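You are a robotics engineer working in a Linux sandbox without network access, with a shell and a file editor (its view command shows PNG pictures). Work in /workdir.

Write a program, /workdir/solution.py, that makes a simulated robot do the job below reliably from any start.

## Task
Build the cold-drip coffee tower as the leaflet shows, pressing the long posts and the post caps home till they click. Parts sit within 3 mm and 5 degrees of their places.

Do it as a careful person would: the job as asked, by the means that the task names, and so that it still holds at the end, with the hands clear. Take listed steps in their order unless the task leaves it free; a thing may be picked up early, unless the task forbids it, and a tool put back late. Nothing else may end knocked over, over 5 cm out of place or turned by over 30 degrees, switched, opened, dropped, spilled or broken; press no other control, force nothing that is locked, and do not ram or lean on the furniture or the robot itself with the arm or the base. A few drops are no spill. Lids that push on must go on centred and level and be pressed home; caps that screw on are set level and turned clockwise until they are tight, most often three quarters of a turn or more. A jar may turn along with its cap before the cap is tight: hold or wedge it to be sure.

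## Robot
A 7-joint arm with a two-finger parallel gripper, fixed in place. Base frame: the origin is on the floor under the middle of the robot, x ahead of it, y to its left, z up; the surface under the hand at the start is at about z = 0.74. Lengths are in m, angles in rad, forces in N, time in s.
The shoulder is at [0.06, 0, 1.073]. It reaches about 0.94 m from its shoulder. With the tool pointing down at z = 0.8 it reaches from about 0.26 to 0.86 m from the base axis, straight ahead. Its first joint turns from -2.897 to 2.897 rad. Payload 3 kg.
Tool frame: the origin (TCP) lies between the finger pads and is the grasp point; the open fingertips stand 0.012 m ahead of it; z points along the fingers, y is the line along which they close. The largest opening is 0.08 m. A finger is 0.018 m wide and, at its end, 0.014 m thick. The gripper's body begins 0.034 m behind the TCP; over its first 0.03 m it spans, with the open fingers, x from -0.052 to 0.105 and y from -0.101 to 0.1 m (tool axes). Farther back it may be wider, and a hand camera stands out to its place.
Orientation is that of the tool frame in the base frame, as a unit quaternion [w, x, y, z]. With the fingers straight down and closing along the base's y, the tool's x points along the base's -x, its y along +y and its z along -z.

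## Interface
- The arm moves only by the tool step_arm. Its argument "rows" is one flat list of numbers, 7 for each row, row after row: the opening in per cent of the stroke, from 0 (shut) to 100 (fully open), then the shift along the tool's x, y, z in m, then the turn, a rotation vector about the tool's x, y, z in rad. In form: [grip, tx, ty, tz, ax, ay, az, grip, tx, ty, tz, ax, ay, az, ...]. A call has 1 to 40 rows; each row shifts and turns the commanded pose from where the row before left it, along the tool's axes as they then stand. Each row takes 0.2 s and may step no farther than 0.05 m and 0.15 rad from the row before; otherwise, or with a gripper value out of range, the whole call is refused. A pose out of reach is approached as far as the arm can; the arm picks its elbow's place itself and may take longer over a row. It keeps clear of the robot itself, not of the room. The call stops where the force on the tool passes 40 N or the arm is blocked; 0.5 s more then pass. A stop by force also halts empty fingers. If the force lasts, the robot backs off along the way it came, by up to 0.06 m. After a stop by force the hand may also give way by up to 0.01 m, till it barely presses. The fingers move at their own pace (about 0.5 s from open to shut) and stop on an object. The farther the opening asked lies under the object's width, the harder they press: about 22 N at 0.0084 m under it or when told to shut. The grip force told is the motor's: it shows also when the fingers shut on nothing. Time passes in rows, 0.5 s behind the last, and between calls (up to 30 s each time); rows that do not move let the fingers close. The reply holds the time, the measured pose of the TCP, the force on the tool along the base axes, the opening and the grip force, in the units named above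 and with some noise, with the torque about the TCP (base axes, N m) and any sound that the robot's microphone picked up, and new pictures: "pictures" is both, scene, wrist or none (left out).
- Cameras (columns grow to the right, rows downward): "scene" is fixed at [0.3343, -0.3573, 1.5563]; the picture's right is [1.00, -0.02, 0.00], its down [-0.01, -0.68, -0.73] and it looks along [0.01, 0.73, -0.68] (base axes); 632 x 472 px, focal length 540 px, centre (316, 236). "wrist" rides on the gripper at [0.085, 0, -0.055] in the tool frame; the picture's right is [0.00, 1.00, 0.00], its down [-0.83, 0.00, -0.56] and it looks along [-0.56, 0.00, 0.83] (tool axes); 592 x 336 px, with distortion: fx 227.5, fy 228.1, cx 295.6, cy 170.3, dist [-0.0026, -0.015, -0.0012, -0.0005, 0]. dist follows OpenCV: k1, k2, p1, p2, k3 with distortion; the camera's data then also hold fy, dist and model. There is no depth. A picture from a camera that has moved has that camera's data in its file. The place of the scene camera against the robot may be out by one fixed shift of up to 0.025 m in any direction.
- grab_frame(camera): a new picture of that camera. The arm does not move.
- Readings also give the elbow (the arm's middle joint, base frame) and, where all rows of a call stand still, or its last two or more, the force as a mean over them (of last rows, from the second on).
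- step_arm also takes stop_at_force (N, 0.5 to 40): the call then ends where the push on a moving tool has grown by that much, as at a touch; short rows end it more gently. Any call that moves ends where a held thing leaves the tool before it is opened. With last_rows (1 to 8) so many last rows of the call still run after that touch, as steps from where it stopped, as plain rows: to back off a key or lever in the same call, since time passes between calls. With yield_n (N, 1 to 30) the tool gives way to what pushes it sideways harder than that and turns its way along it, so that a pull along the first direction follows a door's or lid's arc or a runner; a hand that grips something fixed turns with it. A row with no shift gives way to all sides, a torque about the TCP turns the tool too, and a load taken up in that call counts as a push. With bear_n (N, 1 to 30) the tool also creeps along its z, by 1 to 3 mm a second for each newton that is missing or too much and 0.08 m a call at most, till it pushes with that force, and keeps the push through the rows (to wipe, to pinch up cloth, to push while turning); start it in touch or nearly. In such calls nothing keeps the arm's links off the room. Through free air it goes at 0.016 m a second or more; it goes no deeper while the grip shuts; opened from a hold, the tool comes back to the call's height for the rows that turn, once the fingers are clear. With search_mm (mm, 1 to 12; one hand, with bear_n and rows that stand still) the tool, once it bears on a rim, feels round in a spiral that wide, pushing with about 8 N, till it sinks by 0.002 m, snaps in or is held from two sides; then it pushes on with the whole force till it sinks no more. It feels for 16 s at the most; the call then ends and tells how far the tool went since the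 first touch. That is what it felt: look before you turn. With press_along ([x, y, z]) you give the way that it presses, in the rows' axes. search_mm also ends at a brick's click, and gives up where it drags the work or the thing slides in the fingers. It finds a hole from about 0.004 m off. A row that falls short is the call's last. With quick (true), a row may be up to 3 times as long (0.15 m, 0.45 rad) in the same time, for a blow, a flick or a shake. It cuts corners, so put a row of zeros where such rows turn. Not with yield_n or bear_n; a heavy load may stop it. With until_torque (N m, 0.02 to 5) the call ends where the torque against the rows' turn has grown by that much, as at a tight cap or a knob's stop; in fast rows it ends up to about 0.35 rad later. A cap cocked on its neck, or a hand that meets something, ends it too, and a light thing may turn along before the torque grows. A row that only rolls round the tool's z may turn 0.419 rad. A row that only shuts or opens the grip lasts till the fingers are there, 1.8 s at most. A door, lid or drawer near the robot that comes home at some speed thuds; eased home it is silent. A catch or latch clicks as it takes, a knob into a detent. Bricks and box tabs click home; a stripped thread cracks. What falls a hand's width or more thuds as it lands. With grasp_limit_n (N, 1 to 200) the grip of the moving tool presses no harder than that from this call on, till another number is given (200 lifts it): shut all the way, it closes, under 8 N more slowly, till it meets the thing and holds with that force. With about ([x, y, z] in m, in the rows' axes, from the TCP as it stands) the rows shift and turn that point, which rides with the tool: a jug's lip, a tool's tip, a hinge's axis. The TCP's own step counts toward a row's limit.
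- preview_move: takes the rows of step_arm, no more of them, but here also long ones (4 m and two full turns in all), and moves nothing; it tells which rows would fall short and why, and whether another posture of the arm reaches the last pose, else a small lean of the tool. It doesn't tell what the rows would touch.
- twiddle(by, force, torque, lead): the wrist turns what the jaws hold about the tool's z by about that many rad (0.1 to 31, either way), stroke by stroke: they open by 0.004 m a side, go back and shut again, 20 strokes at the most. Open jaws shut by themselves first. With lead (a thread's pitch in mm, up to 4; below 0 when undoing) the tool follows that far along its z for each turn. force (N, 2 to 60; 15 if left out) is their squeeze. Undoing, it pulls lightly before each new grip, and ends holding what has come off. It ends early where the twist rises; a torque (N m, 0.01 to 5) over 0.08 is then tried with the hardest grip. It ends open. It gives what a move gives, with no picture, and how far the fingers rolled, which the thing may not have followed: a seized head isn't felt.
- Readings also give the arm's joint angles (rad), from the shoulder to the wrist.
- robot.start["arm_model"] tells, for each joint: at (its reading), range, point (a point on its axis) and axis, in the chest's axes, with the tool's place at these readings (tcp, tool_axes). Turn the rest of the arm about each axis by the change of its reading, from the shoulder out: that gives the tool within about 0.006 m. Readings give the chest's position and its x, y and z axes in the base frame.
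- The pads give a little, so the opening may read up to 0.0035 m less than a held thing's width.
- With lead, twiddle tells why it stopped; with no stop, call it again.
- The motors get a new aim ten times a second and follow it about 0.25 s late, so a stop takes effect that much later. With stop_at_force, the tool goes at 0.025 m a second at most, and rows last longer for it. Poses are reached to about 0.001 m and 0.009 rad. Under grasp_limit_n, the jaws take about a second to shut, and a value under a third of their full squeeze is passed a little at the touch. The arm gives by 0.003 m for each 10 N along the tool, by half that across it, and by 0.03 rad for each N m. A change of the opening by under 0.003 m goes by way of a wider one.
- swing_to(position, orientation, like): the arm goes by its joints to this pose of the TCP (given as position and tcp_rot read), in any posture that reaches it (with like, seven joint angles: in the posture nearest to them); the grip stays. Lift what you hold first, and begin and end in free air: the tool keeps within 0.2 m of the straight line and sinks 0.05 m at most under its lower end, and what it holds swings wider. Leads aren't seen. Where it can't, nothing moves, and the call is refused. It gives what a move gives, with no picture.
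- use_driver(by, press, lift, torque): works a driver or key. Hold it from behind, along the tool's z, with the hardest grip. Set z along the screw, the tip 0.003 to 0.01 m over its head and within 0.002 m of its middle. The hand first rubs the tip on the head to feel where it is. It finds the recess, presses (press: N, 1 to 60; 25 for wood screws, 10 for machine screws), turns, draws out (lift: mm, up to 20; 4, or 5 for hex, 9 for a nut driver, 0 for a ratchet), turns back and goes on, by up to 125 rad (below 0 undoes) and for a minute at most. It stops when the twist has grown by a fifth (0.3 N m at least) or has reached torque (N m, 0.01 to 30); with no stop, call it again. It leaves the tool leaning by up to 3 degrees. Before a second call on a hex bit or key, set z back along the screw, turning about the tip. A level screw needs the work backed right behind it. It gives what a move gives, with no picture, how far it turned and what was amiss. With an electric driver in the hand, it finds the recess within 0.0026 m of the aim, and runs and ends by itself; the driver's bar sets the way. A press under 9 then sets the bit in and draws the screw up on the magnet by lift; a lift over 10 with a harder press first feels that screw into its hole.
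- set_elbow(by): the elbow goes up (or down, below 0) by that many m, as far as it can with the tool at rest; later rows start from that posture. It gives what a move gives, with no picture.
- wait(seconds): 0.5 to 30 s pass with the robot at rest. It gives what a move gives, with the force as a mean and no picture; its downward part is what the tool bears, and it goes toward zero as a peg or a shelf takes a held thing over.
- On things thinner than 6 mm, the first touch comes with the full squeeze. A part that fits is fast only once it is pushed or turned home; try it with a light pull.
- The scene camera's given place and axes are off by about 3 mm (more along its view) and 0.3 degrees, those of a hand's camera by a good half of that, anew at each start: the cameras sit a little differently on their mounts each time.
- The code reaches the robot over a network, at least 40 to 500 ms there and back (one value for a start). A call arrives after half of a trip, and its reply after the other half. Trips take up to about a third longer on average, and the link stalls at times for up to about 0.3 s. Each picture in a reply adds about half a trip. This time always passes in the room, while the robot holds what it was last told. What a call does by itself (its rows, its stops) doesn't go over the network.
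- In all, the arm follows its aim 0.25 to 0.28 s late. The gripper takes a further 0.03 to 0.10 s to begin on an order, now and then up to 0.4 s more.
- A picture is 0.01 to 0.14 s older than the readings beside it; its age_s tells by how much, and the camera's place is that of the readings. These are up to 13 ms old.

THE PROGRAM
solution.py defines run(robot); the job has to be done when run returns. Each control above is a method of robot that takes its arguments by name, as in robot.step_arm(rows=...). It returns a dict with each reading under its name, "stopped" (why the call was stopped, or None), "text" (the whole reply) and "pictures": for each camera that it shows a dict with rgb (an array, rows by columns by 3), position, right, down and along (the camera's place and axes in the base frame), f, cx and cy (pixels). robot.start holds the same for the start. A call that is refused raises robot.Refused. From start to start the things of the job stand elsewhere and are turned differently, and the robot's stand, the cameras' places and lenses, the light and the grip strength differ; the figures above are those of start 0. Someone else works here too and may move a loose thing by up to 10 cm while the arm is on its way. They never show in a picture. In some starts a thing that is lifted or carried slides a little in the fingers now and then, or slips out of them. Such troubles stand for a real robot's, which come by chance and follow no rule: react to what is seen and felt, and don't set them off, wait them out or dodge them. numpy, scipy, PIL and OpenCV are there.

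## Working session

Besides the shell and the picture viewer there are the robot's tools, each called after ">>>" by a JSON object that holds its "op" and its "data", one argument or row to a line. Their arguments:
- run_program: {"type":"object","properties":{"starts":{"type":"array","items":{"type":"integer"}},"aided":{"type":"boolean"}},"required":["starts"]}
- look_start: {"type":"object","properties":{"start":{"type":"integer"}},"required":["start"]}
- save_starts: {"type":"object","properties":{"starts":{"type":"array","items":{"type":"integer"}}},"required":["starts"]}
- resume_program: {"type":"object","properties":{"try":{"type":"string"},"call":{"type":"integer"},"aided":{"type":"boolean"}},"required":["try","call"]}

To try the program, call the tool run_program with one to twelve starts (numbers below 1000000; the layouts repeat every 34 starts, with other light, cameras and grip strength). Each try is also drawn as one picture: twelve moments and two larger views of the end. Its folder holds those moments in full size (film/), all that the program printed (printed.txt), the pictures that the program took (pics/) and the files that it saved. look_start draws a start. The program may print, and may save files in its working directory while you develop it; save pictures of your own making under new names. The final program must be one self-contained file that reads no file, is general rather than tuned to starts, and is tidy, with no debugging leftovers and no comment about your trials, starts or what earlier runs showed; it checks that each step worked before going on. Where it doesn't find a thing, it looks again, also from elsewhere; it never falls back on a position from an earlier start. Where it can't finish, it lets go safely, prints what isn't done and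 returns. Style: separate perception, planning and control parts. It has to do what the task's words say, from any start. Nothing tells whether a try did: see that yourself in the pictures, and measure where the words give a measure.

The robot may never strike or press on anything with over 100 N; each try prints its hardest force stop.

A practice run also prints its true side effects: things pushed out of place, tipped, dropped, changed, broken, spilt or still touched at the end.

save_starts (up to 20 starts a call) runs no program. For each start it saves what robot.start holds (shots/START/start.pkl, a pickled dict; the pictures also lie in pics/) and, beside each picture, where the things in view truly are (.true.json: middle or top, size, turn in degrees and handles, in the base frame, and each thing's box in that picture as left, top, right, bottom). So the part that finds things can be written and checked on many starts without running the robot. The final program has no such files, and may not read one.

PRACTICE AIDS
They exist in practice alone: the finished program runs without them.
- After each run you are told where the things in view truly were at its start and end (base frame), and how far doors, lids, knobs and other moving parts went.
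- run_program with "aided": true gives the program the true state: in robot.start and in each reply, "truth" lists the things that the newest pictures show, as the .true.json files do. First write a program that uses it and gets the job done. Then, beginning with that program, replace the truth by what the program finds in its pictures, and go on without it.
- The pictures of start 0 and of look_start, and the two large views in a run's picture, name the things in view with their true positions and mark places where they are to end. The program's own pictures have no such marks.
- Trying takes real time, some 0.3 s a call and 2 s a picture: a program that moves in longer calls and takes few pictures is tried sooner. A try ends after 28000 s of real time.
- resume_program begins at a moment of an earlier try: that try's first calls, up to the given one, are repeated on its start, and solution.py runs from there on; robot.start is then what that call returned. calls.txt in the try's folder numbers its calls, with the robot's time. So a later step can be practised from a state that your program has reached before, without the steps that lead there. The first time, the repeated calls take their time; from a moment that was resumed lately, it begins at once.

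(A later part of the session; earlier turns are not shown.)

```bash
cd /workdir; cat src/f_plan.py
```

```text
# ============================================================== planning

SHOULDER = np.array([0.06, 0.0, 1.073])
UPPER_ARM, FOREARM, LONGEST_REACH = 0.3266, 0.3928, 0.712
WRIST_TURN = (-100 * DEG, 195 * DEG)
FINGERTIP, FINGER_HALF_WIDTH = 12 * MM, 9 * MM


def polar(radius, angle, z):
    return flat(SHOULDER) + radius * heading(angle) + z * UP


def azimuth(point):
    return float(np.arctan2(point[1] - SHOULDER[1], point[0] - SHOULDER[0]))


def outreach(point):
    return norm(flat(point - SHOULDER))


def attitude(tool):
    """The hand's yaw, counted from straight away from the shoulder, and its pitch."""
    yaw = np.arctan2(-tool.R[0, 1], tool.R[1, 1])
    middle = np.mean(WRIST_TURN)
    return middle + wrap(yaw - azimuth(tool.p) - middle), float(np.arcsin(tool.axis @ heading(yaw)))


def arm_joints(tool):
    """Where the wrist and the elbow are, with the elbow up, and the wrist's hinge, which points to the arm's left."""
    behind = tool.p - 0.207 * tool.axis
    hinge = left = heading(azimuth(behind) + np.pi / 2)
    for _ in range(3):
        wrist = behind - 0.088 * unit(cross(tool.axis, hinge))
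        span, line = min(norm(wrist - SHOULDER), LONGEST_REACH), unit(wrist - SHOULDER)
        along = (UPPER_ARM ** 2 - FOREARM ** 2 + span ** 2) / (2 * span)
        elbow = SHOULDER + along * line + np.sqrt(max(UPPER_ARM ** 2 - along ** 2, 0)) * unit(UP - line * line[2])
        hinge = cross(unit(wrist - elbow), tool.axis)
        hinge = unit(hinge * np.sign(hinge @ left) + 0.1 * left)
    return wrist, elbow, hinge


def headroom(tool):
    """How far the arm can raise the tool from this pose; below zero if it has to be lower, or cannot be taken."""
    wrist, elbow, hinge = arm_joints(tool)
    bend = cross(unit(wrist - elbow), tool.axis) @ hinge
    across, up = outreach(wrist), wrist[2] - SHOULDER[2]
    if bend < -0.25 or across < 0.13 or across > LONGEST_REACH:
        return -1.0
    half = np.sqrt(LONGEST_REACH ** 2 - across ** 2)
    return half - up if up > -half else -1.0


def lattice(xs, ys, zs, radius=0):
    return np.array([(x, y, z, radius) for x in xs for y in ys for z in zs]) * MM


# The hand as balls (x, y, z, radius) in the tool's axes: body, black box, camera, bracket and last link.
HAND = np.vstack([lattice((-20, 0, 20), np.linspace(-101, 101, 19), (-34,)),
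                  lattice((-24, 24), np.linspace(-101, 101, 9), (-65, -95)),
                  lattice((-52, -36), (-16, 0, 16), (-43, -78)),
                  lattice((72, 88, 105), (-12, 0, 12), (-47, -78)),
                  lattice((50,), (0,), (-85,), 12),
                  lattice((0,), (0,), (-140, -175, -210, -245), 52)])
# The wrist and the forearm as balls (toward the elbow, along the wrist's hinge, radius).
LIMB = np.array([(0, -5, 58), (0, 35, 58), (0, 78, 58), (60, 85, 52), (120, 75, 55), (180, 35, 68), (250, 0, 75)]) * MM


def fingers(opening):
    return np.vstack([lattice((-9, 9), side * (opening / MM / 2 + np.array(thickness)), (z,))
                      for side in (-1, 1) for z, thickness in ((12, (0, 14)), (-6, (17,)), (-22, (26,)))])


def carried(kind, grasp):
    """A held part as balls in the tool's axes. grasp is the part's pose in those axes."""
    rim = np.array([0 * UP] + [kind.radius * heading(angle) for angle in np.arange(16) * np.pi / 8])
    points = np.vstack([rim, rim[::2] + kind.height * UP, np.linspace(0, kind.height, 6)[:, None] * UP])
    return np.c_[grasp(points), np.zeros(len(points))]


def placed(balls, tool):
    return np.c_[tool(balls[:, :3]), balls[:, 3]]


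def robot_balls(tool):
    """The hand, the wrist and the forearm as balls in the room."""
    wrist, elbow, hinge = arm_joints(tool)
    limb = wrist + LIMB[:, :2] @ [unit(elbow - wrist), hinge]
    return np.vstack([placed(HAND, tool), np.c_[limb, LIMB[:, 2]]])


def columns_of(parts):
    """Parts as upright columns (x, y, top, radius) that enclose them."""
    columns = [np.zeros((0, 4))]
    for part in parts:
        corners = part.kind.corners
        if part.pose.lean < 2 * DEG:
            rings = [(r, z) for r, z in corners if np.sum((corners[:, 0] >= r) & (corners[:, 1] >= z)) == 1]
        else:
            rings = [*corners, *((corners[:, 0].max(), z) for z in np.arange(0.02, part.kind.height - 0.02, 0.012))]
        columns.append([(*(part.pose(UP * z) + r * np.sin(part.pose.lean) * UP), r) for r, z in rings])
    return np.vstack(columns)


def obstacles(bench, without=None):
    """Everything on the table as columns."""
    columns = [columns_of([part for part in bench.parts if part is not without]), bench.clutter]
    if bench.rack:
        columns.append(np.c_[bench.rack(RACK_TOP[:, :3] * MM), RACK_TOP[:, 3] * MM])
    return np.vstack(columns)


def gaps(balls, columns):
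    """For each ball and column: how far the ball's middle is beside the column, and how far above it."""
    beside = np.hypot(balls[:, :1] - columns[:, 0], balls[:, 1:2] - columns[:, 1]) - columns[:, 3]
    return beside.clip(0), balls[:, 2:3] - columns[:, 2]


def clearances(balls, columns):
    beside, above = gaps(balls, columns)
    return (np.hypot(beside, above.clip(0)) - balls[:, 3:]).min(0)


def rise_needed(balls, columns, margin):
    beside, above = gaps(balls, columns)
    bulge = (balls[:, 3:] + margin) ** 2 - beside ** 2
    return float(np.max(np.where(bulge > 0, np.sqrt(bulge.clip(0)) - above, 0), initial=0))


BULGES = sorted([*product((0, 0.05, -0.05, 0.1, -0.1), repeat=2), (0.2, 0.2)], key=norm)


def sweep(start, goal, early, late):
    """Poses from start to goal, level with the lower of the two, on a curve that bulges toward the robot early and late."""
    (turn, pitch), (last_turn, last_pitch) = attitude(start), attitude(goal)
    chord = flat(goal.p - start.p)
    length = norm(chord) + norm([early, late])
    count = int(max(length / 0.025, abs(last_turn - turn) / 0.12, abs(last_pitch - pitch) / 0.1)) + 3
    inward = unit(np.cross(UP, chord))
    inward *= np.sign(inward @ (SHOULDER - start.p))
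    poses = []
    for share in np.linspace(0, 1, count)[1:-1]:
        point = start.p + share * chord + (early + share * (late - early)) * np.sin(np.pi * share) * inward
        radius = max(outreach(point), min(0.32, outreach(start.p), outreach(goal.p)))
        poses.append(Pose(polar(radius, azimuth(point), min(start.p[2], goal.p[2])),
                          hand_down(azimuth(point) + turn + share * (last_turn - turn), pitch + share * (last_pitch - pitch))))
    return [start, *poses, goal]


def route(start, goal, columns, load, low):
    """Poses that lead from start to goal, round or over everything; None if the arm cannot go high enough.

    load is what hangs under the hand, as balls in the tool's axes. A low route climbs only where it has to, so that
    a part that slips does not fall far; any other stays at its greatest height all the way.
    """
    for margin in (0.035, 0.02):
        options = []
        for bulge in BULGES:
            poses = sweep(start, goal, *bulge)
            needed = np.array([pose.p[2] + max(rise_needed(robot_balls(pose), columns, margin),
                                               rise_needed(placed(load, pose), columns, 0.02 if low else margin))
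                               for pose in poses])
            lowest = ndimage.maximum_filter1d(needed, 3)
            apart = np.abs(np.subtract.outer(range(len(poses)), range(len(poses))))
            heights = np.minimum((lowest - low * 0.03 * apart).max(1), [pose.p[2] + headroom(pose) for pose in poses])
            if np.all(heights >= lowest - 5 * MM):
                options.append((heights.max() + heights.mean() + 0.5 * norm(bulge), poses, heights))
                if not low or heights.max() < max(needed[0], needed[-1]) + 0.03:
                    break
        if options:
            _, poses, heights = min(options, key=lambda option: option[0])
            return [pose.shifted(UP * (z - pose.p[2])) for pose, z in zip(poses, heights)] + [goal]
    return None


@dataclass
class Grip:
    """How the hand stands when it holds a part."""
    yaw: float
    pitch: float
    hold: Hold

    @property
    def depth(self):
        """How far the fingers reach under the tool's origin."""
        return FINGERTIP * np.cos(self.pitch) + FINGER_HALF_WIDTH * abs(np.sin(self.pitch))

    def opening(self, gap):
        return self.hold.width * MM + 2 * gap

    def on(self, pose):
        """The tool's pose for a part in this pose."""
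        R = hand_down(self.yaw, self.pitch)
        lift = self.hold.height * MM - FINGERTIP * R[:, 2] @ pose.axis + FINGER_HALF_WIDTH * abs(R[:, 0] @ pose.axis)
        point = pose(lift * UP) + self.hold.offset * MM * R[:, 1]
        return Pose(point + max(TABLE + 2 * MM + self.depth - point[2], 0) * UP, R)


YAWS = np.arange(36) * 10 * DEG
PITCHES = np.array([0, 10, -10, 20, -20, 27, -27, 34, -34, 42, -42]) * DEG
SLANTS, STEEPEST = np.arange(-180, 180, 4) * DEG, 66 * DEG
JAW_GAP, RELEASE_GAP, HOVER = 9 * MM, 4 * MM, 12 * MM
EASY = 24   # the cost up to which a fallen part is set upright straight away


def grips_for(pose, slant, hold):
    """The grips in which the fingers close level, and meet a part in this pose at that slant to its axis."""
    if np.sin(pose.lean) < np.sin(UPRIGHT):
        options = [(pose.yaw + yaw, slant - np.pi * (pose.axis[2] < 0)) for yaw in YAWS]
    else:
        toward = np.arctan2(pose.axis[1], pose.axis[0])
        options = [(toward, slant - pose.lean), (toward + np.pi, slant + pose.lean)]
    return [Grip(yaw, wrap(pitch), hold) for yaw, pitch in options if abs(wrap(pitch)) < STEEPEST]


def pitch_cost(grip):
    return (grip.pitch / (20 * DEG)) ** 2


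def grip_cost(part, grip, others, gap, rise, shunned=()):
    """How awkward and how tight a grip on a part is; infinite if it cannot be had.

    The hand has to be able to rise that far from it, and then far enough to take the part over its neighbours.
    shunned are poses of the tool at which something went wrong before.
    """
    tool = grip.on(part.pose)
    turn, room = attitude(tool)[0], headroom(tool)
    if room < rise or not WRIST_TURN[0] <= turn <= WRIST_TURN[1]:
        return np.inf
    body, tips = robot_balls(tool), placed(fingers(grip.opening(gap)), tool.shifted(5 * MM * UP))
    beside_part = placed(body, part.pose.inverse())
    beside_part[:, 2] = np.where(beside_part[:, 2] < 0, part.kind.height - beside_part[:, 2], beside_part[:, 2])
    clear = np.concatenate([np.minimum(clearances(body, others), clearances(tips, others)),
                            clearances(beside_part, columns_of([Part(part.kind, Pose())])),
                            [(body[:, 2] - body[:, 3]).min() - TABLE]]) - 10 * MM * min(abs(grip.pitch), 0.4)
    load = placed(carried(part.kind, tool.inverse() @ part.pose), tool)
    if clear.min() < 2 * MM or room < rise_needed(np.vstack([body, load]), others, 0.02):
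        return np.inf
    tight = 8 * np.sort(np.exp(-clear / (7 * MM)))[-5:].sum()
    stretched = np.exp((norm(arm_joints(tool)[0] - SHOULDER) - LONGEST_REACH) / 0.01)
    tried = sum(6 * np.exp(-(norm(pose.p - tool.p) / 0.06) ** 2 - (norm(pose.R - tool.R) / 0.6) ** 2) for pose in shunned)
    lever = 25 * norm(flat(tool.p - part.middle)) * (not part.upright)
    return tight + stretched + tried + lever + (turn / np.pi) ** 2 + pitch_cost(grip)


@dataclass
class Transfer:
    """A part, where it is to go, the grips at both ends, and the tool's way between them."""
    part: Part
    goal: Pose
    take: Grip
    put: Grip
    cost: float
    path: list


def close_to(columns, point):
    return columns[np.hypot(*(columns[:, :2] - point[:2]).T) < 0.45]


def can_take(part, bench):
    near = close_to(obstacles(bench, part), part.middle)
    holds = part.kind.holds + (() if part.upright else part.kind.spare)
    return any(np.isfinite(grip_cost(part, grip, near, JAW_GAP, 0.04)) for hold in holds
               for slant in (PITCHES if part.upright else SLANTS) for grip in grips_for(part.pose, slant, hold))


def transfers(part, goal, bench):
    """The ways to move a part to a goal, the best first: one for each hold and each slant of the fingers to the part."""
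    kind, columns = part.kind, obstacles(bench, part)
    here, there = close_to(columns, part.middle), close_to(columns, goal.p)
    level = part.upright and goal.lean < UPRIGHT
    choices = [(grips_for(part.pose, slant, hold), grips_for(goal, slant, hold))
               for slant in (PITCHES if level else SLANTS) for hold in kind.holds + (() if level else kind.spare)]
    choices = [(min(map(pitch_cost, takes)) + min(map(pitch_cost, puts)), takes, puts) for takes, puts in choices if takes and puts]
    found = []
    for least, takes, puts in [*sorted(choices, key=lambda choice: choice[0]), (np.inf, [], [])]:
        while found and found[0][0] < least + 1:
            cost, take, put = found.pop(0)
            start = take.on(part.pose)
            path = route(start, put.on(goal), columns, carried(kind, start.inverse() @ part.pose), low=True)
            if path:
                yield Transfer(part, goal, take, put, cost, [start, *path])
        costs = [grip_cost(part, grip, here, JAW_GAP, 0.04, bench.shunned) for grip in takes]
        if np.isfinite(costs).any():
            rise = kind.entry * MM + HOVER
            costs = np.add.outer(costs, [grip_cost(Part(kind, goal), grip, there, RELEASE_GAP, rise, bench.shunned) for grip in puts])
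            if kind is SHELF and level:
                costs[np.subtract.outer(range(len(takes)), range(len(puts))) % (len(YAWS) // 3) > 0] = np.inf
            i, j = np.unravel_index(np.argmin(costs), costs.shape)
            if np.isfinite(costs[i, j]):
                found = sorted([*found, (costs[i, j], takes[i], puts[j])], key=lambda option: option[0])


def ways_to_fit(step, bench):
    """The ways to do a step. A fallen part goes first, then those near the tower, which hinders more as it grows."""
    parts = [part for part in bench.loose if part.kind is step.kind and (part.upright or step.kind is not SHELF)]
    for part in sorted(parts, key=lambda part: (part.upright, norm(part.pose.p - bench.tower[0].pose.p))):
        for seat in sorted(seats(step, bench.tower), key=lambda pose: -norm(pose.p - part.pose.p)):
            yield from transfers(part, seat.shifted(step.drop * MM * UP), bench)


def imagined(bench, gone=(), come=()):
    """The bench as it would be without some of its loose parts, and with others."""
    other = copy(bench)
    other.loose = [part for part in bench.loose if part not in gone] + list(come)
    return other


def stranded(bench):
    """The parts that the hand could not bring to the tower from where they are when their turn comes."""
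    future, found = bench, []
    for step in steps_left(bench.tower):
        way = next(ways_to_fit(step, future), None)
        part = way.part if way else next((part for part in future.loose if part.kind is step.kind), None)
        if part and not way:
            found.append(part)
        future = imagined(future, gone=[part])
        future.tower = future.tower + [Part(step.kind, seats(step, future.tower)[0])]
    return found


def in_the_way(part, bench):
    """The fewest of its neighbours that have to go before the hand can get at a part."""
    others = sorted((other for other in bench.loose if other is not part and other.kind.stands),
                    key=lambda other: norm(flat(other.middle - part.middle)) - other.kind.radius)[:4]
    groups = (group for count in range(4) for group in combinations(others, count))
    return next((group for group in groups if can_take(part, imagined(bench, gone=group))), ())


def free_poses(part, shapes, bench, most):
    """Clear places within easy reach for a part in one of these poses about the origin, the best first."""
    columns, spots, table = obstacles(bench, part), bench.spots[:, :3], KDTree(bench.spots[:, :2])
    shy = [bench.tower[0], *(other for other in bench.loose if not other.upright and other is not part)]
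    ease = np.min([np.hypot(*(spots - other.middle).T[:2]) for other in shy], 0).clip(0, 0.28)
    ease -= 0.4 * np.abs(np.hypot(*(spots - SHOULDER).T[:2]) - 0.54)
    options = []
    for shape in shapes:
        room = np.full(len(spots), 0.06)
        for x, y, _, radius in columns_of([Part(part.kind, shape)]):
            off, nearest = table.query(spots[:, :2] + [x, y])
            room = np.minimum(room, gaps(np.c_[spots + [x, y, 0], room], columns)[0].min(1) - radius)
            room = np.minimum(room, bench.spots[nearest, 3] - off - radius - 0.015)
        options += [(2 * free + easy, shape.shifted(spot)) for spot, free, easy in zip(spots, room, ease) if free > 0.012]
    best = [part.pose]
    for _, pose in sorted(options, key=lambda option: -option[0]):
        if len(best) <= most and all(norm(pose.p - other.p) + 0.08 * norm(pose.axis - other.axis) > 0.05 for other in best):
            best.append(pose)
    return best[1:]


def ways_to_stand(part, bench):
    """The ways to stand a part in a clear place."""
    if part.kind.stands and can_take(part, bench):
        for pose in free_poses(part, [standing((0, 0, 0), part.pose.yaw)], bench, 8):
            yield from transfers(part, pose, bench)


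def onward_cost(part, bench):
    """How awkward it is to set a fallen part upright: on the table, or else in its seat if that is ready."""
    step = next(step for step in steps_left(bench.tower) if step.kind is part.kind)
    ready = any(other.kind is step.guide for other in bench.tower)
    way = next(chain(ways_to_stand(part, bench), transfers(part, seats(step, bench.tower)[0], bench) if ready else ()), None)
    return way.cost if way else np.inf


def ways_to_lay(part, bench):
    """The ways to lay a fallen part in a clear place from which it is easier to set upright."""
    kind = part.kind
    if part.upright or kind is SHELF or not can_take(part, bench):
        return
    shapes = [pointing(kind.radius * UP - kind.height / 2 * heading(yaw), heading(yaw)) for yaw in YAWS[::3]]
    awkward = []
    for pose in free_poses(part, shapes, bench, 30):
        laid = Part(kind, pose)
        way = next(transfers(part, pose, bench), None)
        cost = onward_cost(laid, imagined(bench, gone=[part], come=[laid])) if way else np.inf
        if cost < EASY:
            yield way
        elif way:
            awkward.append((cost, way))
    yield from (way for _, way in sorted(awkward, key=lambda option: option[0]))


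def pressing_pose(part, bench):
    """A pose in which the shut fingertips rest on top of a part, or None."""
    grips = [Grip(yaw, pitch, Hold(part.kind.height / MM, 0)) for pitch in PITCHES for yaw in YAWS[::2]]
    columns = obstacles(bench, part)
    costs = [grip_cost(part, grip, columns, 0.0, 0.01, bench.shunned) for grip in grips]
    tool = grips[np.argmin(costs)].on(part.pose)
    return tool.shifted(-FINGERTIP * flat(tool.axis)) if np.isfinite(min(costs)) else None


def pillar_tops(tower):
    """The topmost part over each of the base's sockets, the one added last first."""
    pillars = [[part for part in tower[1:] if norm(flat(part.pose.p - socket)) < 0.02] for socket in tower[0].pose(SOCKETS * MM)]
    return sorted((pillar[-1] for pillar in pillars if pillar), key=tower.index, reverse=True)


def backdrop_shift(way, hover, tower):
    """Where to hold a part, from over its seat, so that both stand out in a picture."""
    if way.part.kind is LONG_POST:
        return flat(tower[0].pose.p - way.goal.p)
    return -2 * way.put.hold.offset * MM * hover.R[:, 1]


def next_probe(misses):
    """Where an opening most likely is (along, across), given the offsets at which a part caught on its rim."""
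    grid = np.dstack(np.meshgrid(*[np.arange(-16, 17) * 0.5 * MM] * 2))
    chance = np.exp(-0.5 * ((grid / [3 * MM, 2 * MM]) ** 2).sum(2))
    for miss in misses:
        chance *= 1 - 0.9 * np.exp(-(np.linalg.norm(grid - miss, axis=2) / (1.3 * MM)) ** 4)
    return grid.reshape(-1, 2)[np.argmax(ndimage.gaussian_filter(chance, 1.5))]


def within_reach(pose):
    """The pose, or one nearer to the robot if the arm cannot stretch that far."""
    while headroom(pose) < 0 and outreach(pose.p) > 0.5:
        pose = pose.shifted(-0.01 * heading(azimuth(pose.p)))
    return pose


def survey_poses(base, turned=0.0):
    """Rows of places from which the hand camera sees the whole table round the base, the outer row last."""
    rows = [(0.33, -10, (-36, 0, 36)), (np.clip(outreach(base) - 0.1, 0.42, 0.55), 0, (45, 15, -15, -45)),
            (min(outreach(base) + 0.08, 0.72), 0, (-44, -22, 0, 22, 44))]
    return [[Pose(polar(radius, azimuth(base) + turn * DEG, TABLE + 0.32),
                  hand_down(azimuth(base) + turn * DEG + turned, pitch * DEG))
             for turn in turns] for radius, pitch, turns in rows]


def poses_round(point, height):
    """Three poses from which the hand camera sees a point, each from another side."""
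    poses = []
    for turn in (20, -95, 135):
        yaw = azimuth(point) + turn * DEG
        spot = point - 0.03 * heading(yaw)
        poses.append(Pose(polar(max(outreach(spot), 0.3), azimuth(spot), TABLE + height), hand_down(azimuth(spot) + turn * DEG)))
    return poses
```

```bash
cd /workdir; cat src/g_arm.py; cat dev/debug.py dev/drop.py dev/mk.sh dev/ev.sh dev/ed.py
```

```text
# ============================================================== control

class Trouble(Exception):
    """A step did not work."""


class Dropped(Trouble):
    """The part has left the fingers."""


class Lost(Exception):
    """A part that the job needs cannot be found."""


class Arm:
    """Moves the tool, and keeps track of what it was told and of what it felt and heard."""

    def __init__(self, robot):
        self.robot = robot
        self.clicks = 0     # joints heard to click home, less those heard to come loose
        self.note(robot.start)
        self.aim = self.tool
        self.jaws = STROKE

    def note(self, reply):
        self.reply = reply
        w, x, y, z = reply['tcp_rot']
        self.tool = Pose(reply['position'], Rotation.from_quat([x, y, z, w]).as_matrix())
        self.force = np.array(reply.get('mean force', reply['contact_force']))
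        self.opening = reply['grip_width']
        for line in reply['text'].splitlines():
            if line.startswith('heard:'):
                self.clicks += line.count('snap') - line.count('pop')

    def rows(self, poses):
        rows = []
        for last, pose in zip([self.aim] + poses, poses):
            step = last.inverse() @ pose
            rows += [100 * self.jaws / STROKE, *step.p, *turn_of(step.R)]
        return [float(number) for number in rows]

    def can_follow(self, poses):
        """Whether the arm's joints would let the tool go through the poses."""
        picked = np.unique(np.linspace(0, len(poses) - 1, 38).round().astype(int))
        try:
            return 'row' not in self.robot.preview_move(rows=self.rows([poses[i] for i in picked])).get('would fall short', '')
        except self.robot.Refused:
            return False

    def send(self, poses, **options):
        """One call with a row for each pose. Tells whether it ended at a touch that was asked for."""
        try:
            self.note(self.robot.step_arm(rows=self.rows(poses), **options))
        except self.robot.Refused as refusal:
            raise Trouble(f'the arm refused a move ({refusal})') from refusal
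        began, self.aim = self.aim, poses[-1]
        stopped = self.reply['stopped']
        if stopped and 'as was asked' in self.reply['text']:
            way = unit(self.aim.p - began.p)
            self.aim = Pose(began.p + way * (way @ (self.tool.p - began.p)), began.R)
            return True
        if stopped or 'out of reach' in self.reply['text']:
            self.aim = self.tool
            if 'left the tool' in self.reply['text']:
                raise Dropped('the part slipped out of the fingers')
            raise Trouble(f'the arm was stopped ({stopped or "out of reach"})')
        return False

    def steps(self, poses, stride):
        steps = []
        for last, pose in zip([self.aim] + poses, poses):
            count = int(max(norm(pose.p - last.p) / stride, norm(turn_of(last.R.T @ pose.R)) / 0.14)) + 1
            steps += [between(last, pose, (k + 1) / count) for k in range(count)]
        return steps

    def move(self, *poses, stride=0.04, rest=0, **options):
        """Goes through the poses in free air."""
        steps = self.steps(list(poses), stride) + [poses[-1]] * rest
        while len(steps) > 40:
            self.send(steps[:30])
            self.raise_elbow()
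            steps = steps[30:]
        self.send(steps, **options)

    def raise_elbow(self):
        """Turns of the wrist make the elbow swing aside and down. This brings it back to where the plans take it to be."""
        if self.reply['elbow'][2] < arm_joints(self.tool)[1][2] - 6 * MM:
            self.note(self.robot.set_elbow(by=0.3))

    def feel(self, shift, force, stride=0.002):
        """Goes straight on, slowly, until the shift is made or the tool meets that force. Tells whether it did."""
        steps = self.steps([self.aim.shifted(shift)], stride) if norm(shift) > 0.5 * MM else []
        return any(self.send(steps[k:k + 40], stop_at_force=force) for k in range(0, len(steps), 40))

    def correct(self, pose, share=1.0):
        """Makes the move that the readings show to be left to a pose nearby, or a share of it."""
        self.move(Pose(self.aim.p + share * (pose.p - self.tool.p),
                       rotation(share * turn_of(pose.R @ self.tool.R.T)) @ self.aim.R), stride=0.02, rest=1)

    def settle_at(self, pose, tolerance):
        for share in (1.0, 0.7, 0.6, 0.5):
            left = pose.p - self.tool.p
            if norm(left * [1, 1, 0.5]) < tolerance and norm(turn_of(pose.R @ self.tool.R.T)) < 0.008:
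                break
            self.correct(pose, share)

    def set_jaws(self, opening):
        self.jaws = min(opening, STROKE)
        self.send([self.aim])

    def picture(self, *poses, stride=0.04):
        """What the hand camera shows once the tool has gone through the poses and come to rest."""
        self.move(*(poses or [self.aim]), stride=stride, rest=3 if poses else 0, pictures='wrist')
        return self.reply['pictures']['wrist']


# ---- development logging
import pickle as _pk, sys as _sys, time as _time, traceback as _tb, functools as _ft
np.set_printoptions(precision=1, suppress=True, linewidth=200)
_S = dict(n=0, calls=0, depth=0, b=None, log=None)
def _log(*a): print(*a, file=_S['log'])
def _wrap(owner, name, after):
    get = (lambda: owner[name]) if isinstance(owner, dict) else (lambda: getattr(owner, name))
    f = get()
    def g(*a, **k):
        r = f(*a, **k); after(r, *a, **k); return r
    owner.__setitem__(name, g) if isinstance(owner, dict) else setattr(owner, name, g)
def _before(owner, name, before):
    f = getattr(owner, name)
    def g(*a, **k):
        before(*a, **k); return f(*a, **k)
    setattr(owner, name, g)
def _mm(p): return (p - [0, 0, TABLE]) * 1e3
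def _desc(p): return '%s %s lean %.0f to %.0f%s' % (p.kind.name, _mm(p.pose.p), p.pose.lean / DEG, np.arctan2(p.pose.axis[1], p.pose.axis[0]) / DEG, ' slot' * bool(p.slot))
def _state(b):
    P = lambda p: (p.kind.name, p.pose.p, p.pose.R, p.slot and p.slot[1:])
    return dict(tower=[P(p) for p in b.bench.tower], loose=[P(p) for p in b.bench.loose], held=b.held and P(b.held), clutter=b.bench.clutter, corr=b.correction,
                rack=b.bench.rack and (b.bench.rack.p, b.bench.rack.R), spots=b.bench.spots, slots=[(k.name, u, v) for k, u, v in b.bench.slots], clicks=b.arm.clicks)
def _view(v, b, *a):
    p = dict(b.arm.reply['pictures']['wrist']); p['png'] = cv2.imencode('.png', p.pop('rgb'))[1]
    v.n = _S['n']; _S['n'] += 1
    _pk.dump(dict(p, tcp=b.arm.tool.p, R=b.arm.tool.R, w=b.arm.opening, state=_state(b), call=_S['calls'], truth=b.arm.reply.get('truth')), open(f'v{v.n:03d}.pkl', 'wb'))
_wrap(Builder, 'view', _view)
_note = Arm.note
def _n(self, reply):
    _note(self, reply); _S['calls'] += 1
    for l in reply['text'].splitlines():
        if l.startswith('heard:'): _log('      HEARD', l[6:], 'net', self.clicks, 'call', _S['calls'] - 1, 'F', self.force, 'z %.1f' % ((self.tool.p[2] - TABLE) * 1e3))
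    if (reply['stopped'] and 'as was asked' not in reply['text'] or 'out of reach' in reply['text']) and not _S.get('elbow'): _log('      STOP call', _S['calls'] - 1, [l for l in reply['text'].splitlines() if l.split(':')[0] not in ('t', 'tcp_rot', 'torque', 'elbow', 'chest position', 'chest axes')])
Arm.note = _n
def _loc(r, views, parts, *a, **k):
    if len(views) == 1: _log(f'    v{getattr(views[0], "n", -1)} locate', parts[0].kind.name if len(parts) == 1 else f'tower{len(parts)}', r[1].x * 1e3, 'sup %.2f n %d' % (r[1].support, r[1].count))
_wrap(globals(), 'locate', _loc)
_wrap(globals(), 'fit_in_hand', lambda r, v, kind, g, sp, *a: _log(f'    v{v.n} inhand', 'firm' if sp[2] < .001 else 'slid', r[1].x * 1e3, 'foot', (r[0].p - g.p) * 1e3, 'sup %.2f n %d w %.1f' % (r[1].support, r[1].count, v.opening * 1e3)))
_wrap(globals(), 'find_astray', lambda r, views, kind, *a: _log('  ASTRAY', kind.name, 'views', [v.n for v in views], '->', r and _desc(r)))
def _corr(r, arm, pose, share=1.0): _S.setdefault('res', []).append('%.1f/%.0f' % (norm((pose.p - arm.tool.p) * [1, 1, .5]) * 1e3, norm(turn_of(pose.R @ arm.tool.R.T)) * 1e3))
_wrap(Arm, 'correct', _corr)
_wrap(Arm, 'settle_at', lambda *a: _log('    settle', *_S.pop('res', [])))
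def _can(r, arm, poses): _log('    preview', r); _S['calls'] += 1
_wrap(Arm, 'can_follow', _can)
_wrap(globals(), 'calibrate', lambda r, *a: _log('calibrate', r[0] * 1e3, 'base', r[1].p * 1e3, 'sup %.2f' % r[2].support))
def _feel(r, arm, shift, force, *a, **k):
    b = _S['b']
    if r or (b.held and shift[2] < 0 and force != 5) or force > 5:
        _log('    feel %.0f mm %.1f N' % (shift[2] * 1e3, force), 'touch' if r else 'free', 'F', arm.force, 'w %.1f' % (arm.opening * 1e3), *(('foot', _mm((arm.tool @ b.held.pose).p)) if b.held else ('tip', _mm(arm.tool([0, 0, FINGERTIP])))))
_wrap(Arm, 'feel', _feel)
def _t(b, way):
    a, c = way.take.on(way.part.pose), way.put.on(way.goal)
    _log(f'TAKE {way.part.kind.name} call {_S["calls"] - 1} t {b.arm.reply["t"]:.0f} at', _mm(way.part.pose.p), 'lean %.0f pitch %.0f->%.0f turn %.0f->%.0f hold %d cost %.1f goal' % (way.part.pose.lean / DEG, way.take.pitch / DEG, way.put.pitch / DEG, attitude(a)[0] / DEG, attitude(c)[0] / DEG, way.take.hold.offset or way.take.hold.height, way.cost), _mm(way.goal.p), 'lean %.0f' % (way.goal.lean / DEG))
_before(Builder, 'take', _t)
_wrap(Bench, 'take_in', lambda r, bench, chart, *a, **k: _log('  take_in', len(chart.views), 'views; missing', [k.name for k in bench.missing()]))
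_wrap(Bench, 'check', lambda r, bench, views, place: _log('  CHECK views', [v.n for v in views], 'at', _mm(place), 'missing', [k.name for k in bench.missing()]))
_wrap(Bench, 'follow_tower', lambda r, bench, views: _log('  follow_tower', r, _mm(bench.tower[0].pose.p)))
_wrap(Bench, 'add', lambda r, bench, part: _log('  ADD', _desc(part)))
_ti = Trouble.__init__
def _tinit(self, *a):
    _ti(self, *a); _log('  TROUBLE', a, 'call', _S['calls'] - 1)
Trouble.__init__ = _tinit
_before(Builder, 'press', lambda b, part, forces, clicks: _log('  PRESS', part.kind.name, _mm(part.pose(UP * part.kind.height)), forces))
_wrap(Builder, '__init__', lambda r, b, robot: _S.update(b=b))
_run = run
def run(robot):
    _S['log'] = open('log.txt', 'w', buffering=1); t = _time.process_time()
    try: _run(robot)
    except Exception: _log(_tb.format_exc()); print('EXCEPTION')
    finally:
        b = _S['b']; _pk.dump(_state(b), open('state_end.pkl', 'wb')); _log('END cpu %.0f s, t %.0f, calls %d, tower %d, clicks %d' % (_time.process_time() - t, b.arm.reply['t'], _S['calls'], len(b.bench.tower), b.arm.clicks))
def _re(arm):
    j = arm.reply['joint angles']; d = (arm_joints(arm.tool)[1][2] - arm.reply['elbow'][2]) * 1e3
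    _S['elbow'] = 1
    if d > 25 or abs(j[2]) > 1.2: _log('    elbow low %.0f' % d, np.array(j))
_before(Arm, 'raise_elbow', _re)
_wrap(Arm, 'raise_elbow', lambda *a: _S.update(elbow=0))

# ---- forced drops (development only)
import os as _os, re as _rx, json as _js
_start = int((_rx.findall(r'start(\d+)', _os.getcwd()) or [-1])[-1])
_plan = _js.load(open('/workdir/dev/drops.json')).get(str(_start), {})
_drops, _stop, _count = [tuple(d) for d in _plan.get('drops', [])], _plan.get('stop'), {}
class _Done(Exception): pass
_take0, _travel0, _advance0 = Builder.take, Builder.travel, Builder.advance
def _take(b, way):
    _count[way.part.kind.name] = _count.get(way.part.kind.name, 0) + 1
    _take0(b, way)
def _travel(b, goal):
    hit = [d for d in _drops if b.held and d[0] == b.held.kind.name and d[1] == _count[d[0]]]
    if hit:
        _drops.remove(hit[0]); poses = b.route_to(goal); steps = b.arm.steps(poses[:-1], 0.04)
        k = max(int(hit[0][2] * len(steps)), 0)
        if k > 3: b.arm.move(*steps[:k - 3])
        rows = b.arm.rows(steps[max(k - 3, 0):k + 3])
        for i in range(7 * min(k, 2), len(rows), 7): rows[i] = min(100, (b.way.take.hold.width + 12) / .8)
        b.arm.note(b.arm.robot.step_arm(rows=rows)); b.arm.aim = b.arm.tool
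        b.arm.set_jaws(0); _log('  FORCED DROP', hit[0], _mm(b.arm.tool.p))
        raise Dropped('the part slipped out of the fingers')
    _travel0(b, goal)
def _advance(b, step):
    if _stop and len(b.bench.tower) >= _stop: raise _Done()
    _advance0(b, step)
Builder.take, Builder.travel, Builder.advance = _take, _travel, _advance
_build0 = Builder.build
def _build(b):
    try: _build0(b)
    except _Done: pass
Builder.build = _build
SETBACKS = _plan.get('setbacks', 6)
_run1 = run
def run(robot):
    if not _plan: return print('no plan', _os.getcwd())
    _run1(robot)
#!/bin/bash
cd /workdir; cat src/*.py dev/debug.py $@ > solution.py; python -c "import solution" && echo built
#!/bin/bash
for d in /workdir/runs/$1*; do echo -n "$(basename $d): "; awk '/^TAKE/{printf " |%s", substr($2,1,2) substr($3,1,2); if ($0 !~ /pitch -?0->-?0 /) {s=$0; sub(/.*pitch /,"",s); sub(/ .*/,"",s); printf "(%s)", s}} /HEARD/{printf " %s", toupper($2)} /PRESS/{printf " p"} /8.0 N touch.*foot/{printf " x"} /TROUBLE/{s=$0; sub(/.*\(.the /,"",s); sub(/.,\).*/,"",s); printf " <%s>", s} /Error/{printf " ERROR %s", $0} /^END/{printf " %s", $0}' $d/log.txt; echo; done
def sub(f, a, b, n=1):
    f='/workdir/src/'+f; s=open(f).read(); assert s.count(a)>=1, (f,a); open(f,'w').write(s.replace(a,b) if n==0 else s.replace(a,b,n))
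def between(f, a, z, b):
    f='/workdir/src/'+f; s=open(f).read(); i=s.index(a); j=s.index(z,i) if z else len(s); open(f,'w').write(s[:i]+b+s[j:])
```

```bash
cd /workdir; cat src/h_job.py
```

```text
# ============================================================== the job

LOOK_HEIGHT = 15 * MM
CLOSE_REACHES = (12, 8, 5, 3, 2, 1.5)
TOUCH, NUDGE = 3.5, 8
CLICK_FORCES, REFIT_FORCES = (14, 22, 30), (3.5, 8, 3.5, 14, 3.5, 22)
PROBES = (1, 4, 6, 8)   # how often a part is tried in its seat after each new look at it
SETBACKS = 14


class Builder:
    def __init__(self, robot):
        self.arm, self.bench = Arm(robot), Bench()
        self.scene = View(robot.start['pictures']['scene'])
        self.correction = np.zeros(6)   # of the hand camera's place
        self.held = None                # the part in the fingers, its pose in the tool's axes
        self.way = None                 # the transfer for which it was taken
        self.changed = True             # whether parts have come to new places since the last look ahead
        self.sweeps = 0                 # how often the table has been searched, each time from a little elsewhere

    # ---------------------------------------------------------- getting about

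    def load(self):
        balls = fingers(self.arm.jaws if self.held is None else self.arm.opening)
        return balls if self.held is None else np.vstack([balls, carried(self.held.kind, self.held.pose)])

    def raised(self, pose, margin):
        """The pose, as much higher as it takes for the arm and its load to be clear of everything."""
        balls = np.vstack([robot_balls(pose), placed(self.load(), pose)])
        return pose.shifted(rise_needed(balls, obstacles(self.bench), margin) * UP)

    def route_to(self, goal):
        return route(self.arm.aim, goal, obstacles(self.bench), self.load(), low=self.held is not None)

    def travel(self, goal):
        """Goes up, across and down to the goal, feeling its way on the last stretch."""
        poses = self.route_to(goal)
        if poses is None:
            raise Trouble('the arm has no clear way')
        self.arm.move(poses[0], *poses[:-1])
        self.arm.raise_elbow()
        if self.arm.feel(goal.p - self.arm.aim.p, 5, stride=0.005):
            raise Trouble('the hand met something on its way down')

    def choose(self, ways):
        """The first of the transfers that the arm can make from here, or None."""
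        for way in ways:
            if max(abs(way.take.pitch), abs(way.put.pitch)) < 25 * DEG:
                return way
            approach = self.route_to(way.path[0])
            if approach and self.arm.can_follow(approach + way.path):
                return way
        return None

    # ---------------------------------------------------------- looking

    def view(self, *poses):
        view = View(self.arm.picture(*poses), self.arm.tool, self.arm.opening)
        view.camera = view.given.nudged(self.correction)
        return view

    def views_from(self, poses):
        """A view from each pose, or from over it, with the empty hand. Poses that it cannot get to are left out."""
        views = []
        for pose in poses:
            way = self.route_to(self.raised(within_reach(pose), 0.04))
            if way:
                self.arm.move(way[0])
                self.arm.jaws = 4 * MM
                views.append(self.view(*way))
                self.arm.raise_elbow()
        return views

    def find_base(self):
        """Roughly where the base is: from the scene camera, or else by looking round."""
        guesses = Chart([self.scene], SHOULDER, 0.9).guesses(BASE, 1)
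        ahead = azimuth(self.arm.tool.p)
        for turn in (0, -70, 70):
            if not guesses:
                views = self.views_from(survey_poses(polar(0.55, ahead + turn * DEG, TABLE))[0])
                guesses = Chart(views, SHOULDER, 0.9).guesses(BASE, 1)
        if not guesses:
            raise Trouble('the tower base is nowhere to be seen')
        return guesses[0][0]

    def survey(self):
        """Looks over the whole table, calibrates the hand camera on the base, and finds the parts."""
        middle = self.find_base()
        near, between_rows, far = survey_poses(middle)
        views = self.views_from(near + between_rows)
        twins = self.views_from([pose.nudged([0, shift, 0, 0, 0, 0]) for pose in far for shift in (-0.015, 0.015)])
        views += twins[::2]
        seen = views
        for _ in range(3):
            middle = next((point for point, _ in Chart(seen, middle, 0.25).guesses(BASE, 1)), middle)
            seen = self.views_from(poses_round(middle, 0.24))
            base = with_sockets(seen, Part(BASE, standing(middle)))
            self.correction, base.pose, fit = calibrate(seen + best_views(views, base, 4), base)
            if fit.support > 0.6:
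                break
        else:
            raise Trouble('the tower base could not be measured')
        for view in views + twins + seen:
            view.camera = view.given.nudged(self.correction)
        self.bench.tower = [base]
        self.bench.take_in(Chart(views + seen, middle, 0.7))
        self.bench.clutter = clutter_in(zip(twins[::2], twins[1::2]), self.bench.parts)
        self.search(views + seen)
        self.bench.clutter = clutter_in(zip(twins[::2], twins[1::2]), self.bench.parts)
        self.bench.spots = Chart(views + seen, middle, 0.7).table_points(self.bench.parts)

    def search(self, views=()):
        """Looks over the whole table, from two sides if need be, for whatever is missing."""
        middle, views = self.bench.tower[0].pose.p, list(views)
        for turned in (np.pi, 0.0):
            if self.bench.missing():
                self.sweeps += 1
                views += self.views_from([pose for row in survey_poses(middle, turned + 0.3 * np.sin(self.sweeps)) for pose in row])
                self.bench.take_in(Chart(views, middle, 0.7))
        self.find_strays(views, middle, 0.7)

    def find_strays(self, views, middle, half):
        """Seeks the missing parts in any pose, and goes to have a close look at each that the views suggest."""
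        for kind in self.bench.missing():
            part = self.bench.stray(views, kind, middle, half)
            if part:
                closer = self.views_from(poses_round(part.middle, part.middle[2] - TABLE + 0.17))
                part = find_astray(closer + best_views(views, part, 2), kind, self.bench.parts, poses_near(part))
            if part:
                self.bench.take_back(part)

    def review(self, place):
        """Looks round a place where something went wrong, and finds the parts that are no longer where they were."""
        bench = self.bench
        views = self.views_from(poses_round(place, 0.26))
        if norm(flat(place - bench.tower[0].pose.p)) < 0.15 and not bench.follow_tower(views):
            views += self.views_from(poses_round(bench.tower[0].pose.p, 0.4))
            if not bench.follow_tower(views):
                raise Trouble('the tower is nowhere to be seen')
        bench.check(views, place)
        bench.take_in(Chart(views, place, 0.25))
        self.find_strays(views, place, 0.25)
        self.search()
        self.changed = True

    def measure_tower(self, view):
        """Follows the tower if the view shows it to have slid a little."""
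        held = [Part(self.held.kind, view.tool @ self.held.pose)] if self.held else []
        motion, fit = locate([view], self.bench.tower, self.bench.loose + held, 2 * MM, 0.02, CLOSE_REACHES[1:])
        if fit.count > 60:
            if fit.support < 0.4:
                raise Trouble('the tower is not where it was')
            self.bench.move_tower(motion)

    def measure_grasp(self, *poses):
        view = self.view(*poses)
        self.held.pose = locate_in_hand(view, self.held.kind, self.held.pose)
        return view

    # ---------------------------------------------------------- handling

    def take(self, way):
        """Looks at the part once more from just over it, grips it and lifts it."""
        part, kind, arm = way.part, way.part.kind, self.arm
        tool = way.take.on(part.pose)
        over = (columns_of([part])[:, 2].max() + LOOK_HEIGHT + way.take.depth - tool.p[2]) * UP
        arm.jaws = way.take.opening(JAW_GAP)
        self.travel(tool.shifted(over))
        turns = kind is SHELF or not part.upright
        motion, fit = locate([self.view()], [part], self.bench.parts, 4 * MM, 0.03 * turns, CLOSE_REACHES)
        if fit.support < 0.45:
            raise Trouble(f'the {kind.name} is not where it was')
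        part.pose = motion @ part.pose
        way.take.yaw += motion.yaw
        tool = way.take.on(part.pose)
        arm.correct(tool.shifted(over))
        if arm.feel(-over, TOUCH, stride=0.005):
            raise Trouble(f'the fingers met something over the {kind.name}')
        arm.settle_at(tool, 1.0 * MM)
        arm.set_jaws(0)
        if abs(arm.opening - way.take.opening(-0.4 * MM)) > 2.5 * MM:
            arm.set_jaws(way.take.opening(JAW_GAP))
            raise Trouble(f'the fingers did not get hold of the {kind.name}')
        self.held, self.way = Part(kind, squared_up(kind, arm.tool.inverse() @ part.pose)), way
        self.bench.remove(part)
        self.measure_grasp(*(arm.aim.shifted(rise * MM * UP) for rise in (4, 10, 18, 30)))

    def holding_at(self, goal, grip):
        """The tool's pose, near that grip, at which the held part is at the goal."""
        grasp, R = self.held.pose, hand_down(grip.yaw, grip.pitch)
        R = swing_between(R @ grasp.axis, goal.axis) @ R
        if self.held.kind is SHELF and self.way.part.upright:
            R = rotation(UP * wrap(goal.yaw - Pose(R=R @ grasp.R).yaw, 120 * DEG)) @ R
        return Pose(goal.p - R @ grasp.p, R)

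    def lower_into(self, goal, grip, entry, beyond, probes, misses):
        """Lowers the held part to the goal, and tells whether it got there.

        Where it catches on a rim, the place is added to misses, and the part is lifted and tried a little to the side.
        """
        arm, axes = self.arm, np.array([heading(grip.yaw), heading(grip.yaw + np.pi / 2)])

        def offset():
            return (arm.tool @ self.held.pose).p - goal.p

        for _ in range(probes):
            arm.settle_at(self.holding_at(goal, grip).shifted((entry + 3 * MM) * UP + next_probe(misses) @ axes), 0.6 * MM)
            for force, stride in ((TOUCH, 2 * MM), (NUDGE, 1 * MM)):
                arm.feel(-(offset()[2] + beyond) * UP, force, stride)
                if offset()[2] < 1.6 * MM:
                    return True
            misses.append(axes @ offset())
            arm.move(arm.aim.shifted((entry + 5 * MM - offset()[2]) * UP), stride=0.005, rest=2)
        return False

    def let_go(self):
        """Opens the fingers and draws them up off the part. Returns the part where it was left."""
        part, arm = Part(self.held.kind, self.arm.tool @ self.held.pose), self.arm
        self.held = None
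        arm.set_jaws(self.way.put.opening(RELEASE_GAP))
        rise = columns_of([part])[:, 2].max() + 0.025 - arm.aim.p[2]
        higher = np.clip(headroom(arm.aim), rise, rise + 0.035)
        arm.move(arm.aim.shifted(rise * UP), arm.aim.shifted(higher * UP), stride=0.01)
        return part

    def set_down(self, goal, grip, slot=None):
        """Puts the held part on the table, or back in its slot of the rack."""
        entry = self.held.kind.entry * MM if slot else 0.0
        self.travel(self.holding_at(goal, grip).shifted((entry + HOVER) * UP))
        self.measure_grasp()
        if not slot:
            self.arm.correct(self.holding_at(goal, grip).shifted(HOVER * UP))
            self.arm.feel(-(HOVER + 4 * MM) * UP, TOUCH)
        elif not self.lower_into(goal, grip, entry, 4 * MM, sum(PROBES), []):
            raise Trouble(f'the {self.held.kind.name} does not go back into the rack')
        part = self.let_go()
        self.bench.add(Part(part.kind, goal if slot else Pose(flat(part.pose.p) + goal.p[2] * UP, goal.R), slot))

    def press(self, part, forces, clicks):
        """Presses on a part of the tower with the shut fingers, with each force in turn, until that many joints have clicked."""
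        arm, tool = self.arm, pressing_pose(part, self.bench)
        if tool is not None:
            arm.jaws = 0
            self.travel(tool.shifted(8 * MM * UP))
            arm.settle_at(tool.shifted(5 * MM * UP), 1.0 * MM)
            for force in forces:
                if arm.clicks < clicks:
                    arm.feel((tool.p[2] - arm.tool.p[2] - 14 * MM) * UP, force, stride=0.001)
            arm.move(tool.shifted(20 * MM * UP), stride=0.01)

    # ---------------------------------------------------------- the steps

    def line_up(self, step, way):
        """Measures the held part and the tower in one view, and brings the part over its seat. Returns that and the grip."""
        arm, over = self.arm, ((step.kind.entry - step.drop) * MM + HOVER) * UP
        hover = self.holding_at(way.goal, way.put).shifted(over)
        self.travel(self.raised(within_reach(hover.shifted(backdrop_shift(way, hover, self.bench.tower))), 0.02))
        self.measure_tower(self.measure_grasp())
        seat = min(seats(step, self.bench.tower), key=lambda pose: norm(pose.p - way.goal.p))
        grip = replace(way.put, yaw=way.put.yaw + seat.yaw - way.goal.yaw)
        hover = self.holding_at(seat.shifted(step.drop * MM * UP), grip).shifted(over)
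        down = max(arm.tool.p[2] - hover.p[2], 0) * UP
        arm.correct(hover.shifted(down))
        if arm.feel(-down, TOUCH, stride=0.005):
            raise Trouble(f'the {step.kind.name} met something on its way down')
        return seat, grip

    def fit(self, step, way):
        """Puts the held part into its seat, and looks whether it is there."""
        misses, entry = [], (step.kind.entry - step.drop) * MM
        for probes in PROBES:
            grasp = self.held.pose
            seat, grip = self.line_up(step, way)
            misses *= norm(grasp.p - self.held.pose.p) < 1.5 * MM
            if self.lower_into(seat.shifted(step.drop * MM * UP), grip, entry, 0.0 if step.drop else 4 * MM, probes, misses):
                break
        else:
            raise Trouble(f'the {step.kind.name} does not go in')
        part = Part(step.kind, standing(seat.p, self.let_go().pose.yaw))
        view = self.view()
        motion, fit = locate([view], [part], self.bench.parts, 1.5 * MM, 0.01 * (step.kind is SHELF))
        if fit.count > 20 and (fit.support < 0.5 or norm(motion(seat.p) - seat.p) > 3 * MM):
            raise Trouble(f'the {step.kind.name} does not sit right')
        self.bench.tower.append(part)
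        self.measure_tower(view)
        part.pose = locate([view], [part], self.bench.parts, 1.5 * MM, 0.01 * (step.kind is SHELF))[0] @ part.pose

    def clicks_due(self):
        return sum(step.clicks for step in LEAFLET) - sum(step.clicks for step in steps_left(self.bench.tower))

    def secure(self):
        """Presses on the pillars in turn, as long as a joint that should be home was last heard to be loose."""
        for force in REFIT_FORCES:
            for part in pillar_tops(self.bench.tower):
                if self.arm.clicks < self.clicks_due():
                    self.press(part, [force], self.clicks_due())

    def move_aside(self, ways):
        """Takes a part to a clear place, by the first of these ways that the arm can make. Tells whether there was one."""
        way = self.choose(ways)
        if way:
            self.take(way)
            self.set_down(way.goal, way.put)
            self.bench.loose[-1].staged = True
            if not (way.part.upright and way.goal.lean < UPRIGHT):
                self.review(self.bench.loose[-1].middle)
        return way is not None

    def make_way(self, part):
        """Moves a part to where the hand can bring it from, or else what stands in its way. Tells whether it could."""
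        bench = self.bench
        if self.move_aside(chain(ways_to_stand(part, bench), ways_to_lay(part, bench))):
            return True
        return any([self.move_aside(ways_to_stand(other, bench)) for other in in_the_way(part, bench)])

    def prepare(self):
        """Sees to one part that has fallen over or is badly placed. Tells whether there was any."""
        bench = self.bench
        for part in [part for part in bench.loose if not part.upright]:
            in_turn = part.kind is steps_left(bench.tower)[0].kind
            by_tower = norm(flat(part.middle - bench.tower[0].pose.p)) < BASE.radius + part.kind.height / 2
            awkward = onward_cost(part, bench) > EASY if in_turn or part.kind.stands else by_tower
            if awkward and not part.staged and self.move_aside(ways_to_lay(part, bench)):
                return True
            if self.move_aside(ways_to_stand(part, bench)):
                return True
        return any(self.make_way(part) for part in stranded(bench) if not part.staged)

    def advance(self, step):
        """Does the step, or what has to be done before it."""
        if self.changed and self.prepare():
            return
        self.changed = False
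        wanted = [part for part in self.bench.loose if part.kind is step.kind]
        if not wanted:
            self.search()
            if not any(part.kind is step.kind for part in self.bench.loose):
                raise Lost(f'the {step.kind.name} is nowhere to be seen')
            return
        way = self.choose(ways_to_fit(step, self.bench))
        if way is None:
            if not any(self.make_way(part) for part in wanted):
                raise Trouble(f'the hand cannot get at the {step.kind.name}')
            return
        self.take(way)
        self.arm.clicks = min(self.arm.clicks, self.clicks_due())
        clicks = self.arm.clicks + 1
        self.fit(step, way)
        if step.clicks and self.arm.clicks < clicks:
            self.press(self.bench.tower[-1], CLICK_FORCES, clicks)
        if step.clicks and not any(other is step for other in steps_left(self.bench.tower)):
            self.secure()

    def free_hand(self):
        """Puts back what is held, and lifts the hand clear."""
        arm = self.arm
        if self.held and arm.opening < self.way.take.opening(-2.5 * MM):
            self.held = None
        if arm.feel(self.raised(arm.aim, HOVER).p - arm.aim.p, 12, stride=0.005) and self.held:
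            self.let_go()
        if self.held:
            try:
                self.set_down(self.way.part.pose, self.way.take, self.way.part.slot)
            except Trouble as trouble:
                if self.held and not isinstance(trouble, Dropped):
                    arm.feel((TABLE + 0.016 - arm.tool.p[2]) * UP, TOUCH, stride=0.005)
                    self.let_go()
                self.held = None

    def withdraw(self):
        """Takes the hand up and away from the tower."""
        angle = azimuth(self.bench.tower[0].pose.p) + 40 * DEG if self.bench.tower else azimuth(self.arm.tool.p)
        self.views_from([Pose(polar(0.35, angle, TABLE + 0.45), hand_down(angle))])

    def build(self):
        """Works through the leaflet. After a setback it looks at what has changed and goes on from there."""
        self.survey()
        place, setbacks = None, 0
        for _ in range(len(LEAFLET) + 3 * SETBACKS):
            try:
                if place is not None:
                    self.free_hand()
                    self.review(place)
                    place = None
                for step in steps_left(self.bench.tower)[:1]:
                    self.advance(step)
                if not steps_left(self.bench.tower):
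                    return self.secure()
            except Trouble as trouble:
                print(f'Setback: {trouble}.')
                place = self.arm.tool.p if place is None else place
                setbacks += 1
                if isinstance(trouble, Dropped):
                    self.held = None
                else:
                    self.bench.shunned.append(self.arm.tool)
                if setbacks == SETBACKS:
                    break

    def report(self):
        left = [step.kind.name for step in steps_left(self.bench.tower)]
        if left:
            print(f'Not done: these parts are not in the tower: {", ".join(left)}.')
        if self.arm.clicks < self.clicks_due():
            print('Not done: a post or a cap was not heard to click home.')
        elif not left:
            print('The tower is built.')


def run(robot):
    builder = Builder(robot)
    for stage in (builder.build, builder.free_hand, builder.withdraw):
        try:
            stage()
        except (Trouble, Lost, robot.Refused) as trouble:
            print(f'Stopped: {trouble}.')
    builder.report()
```

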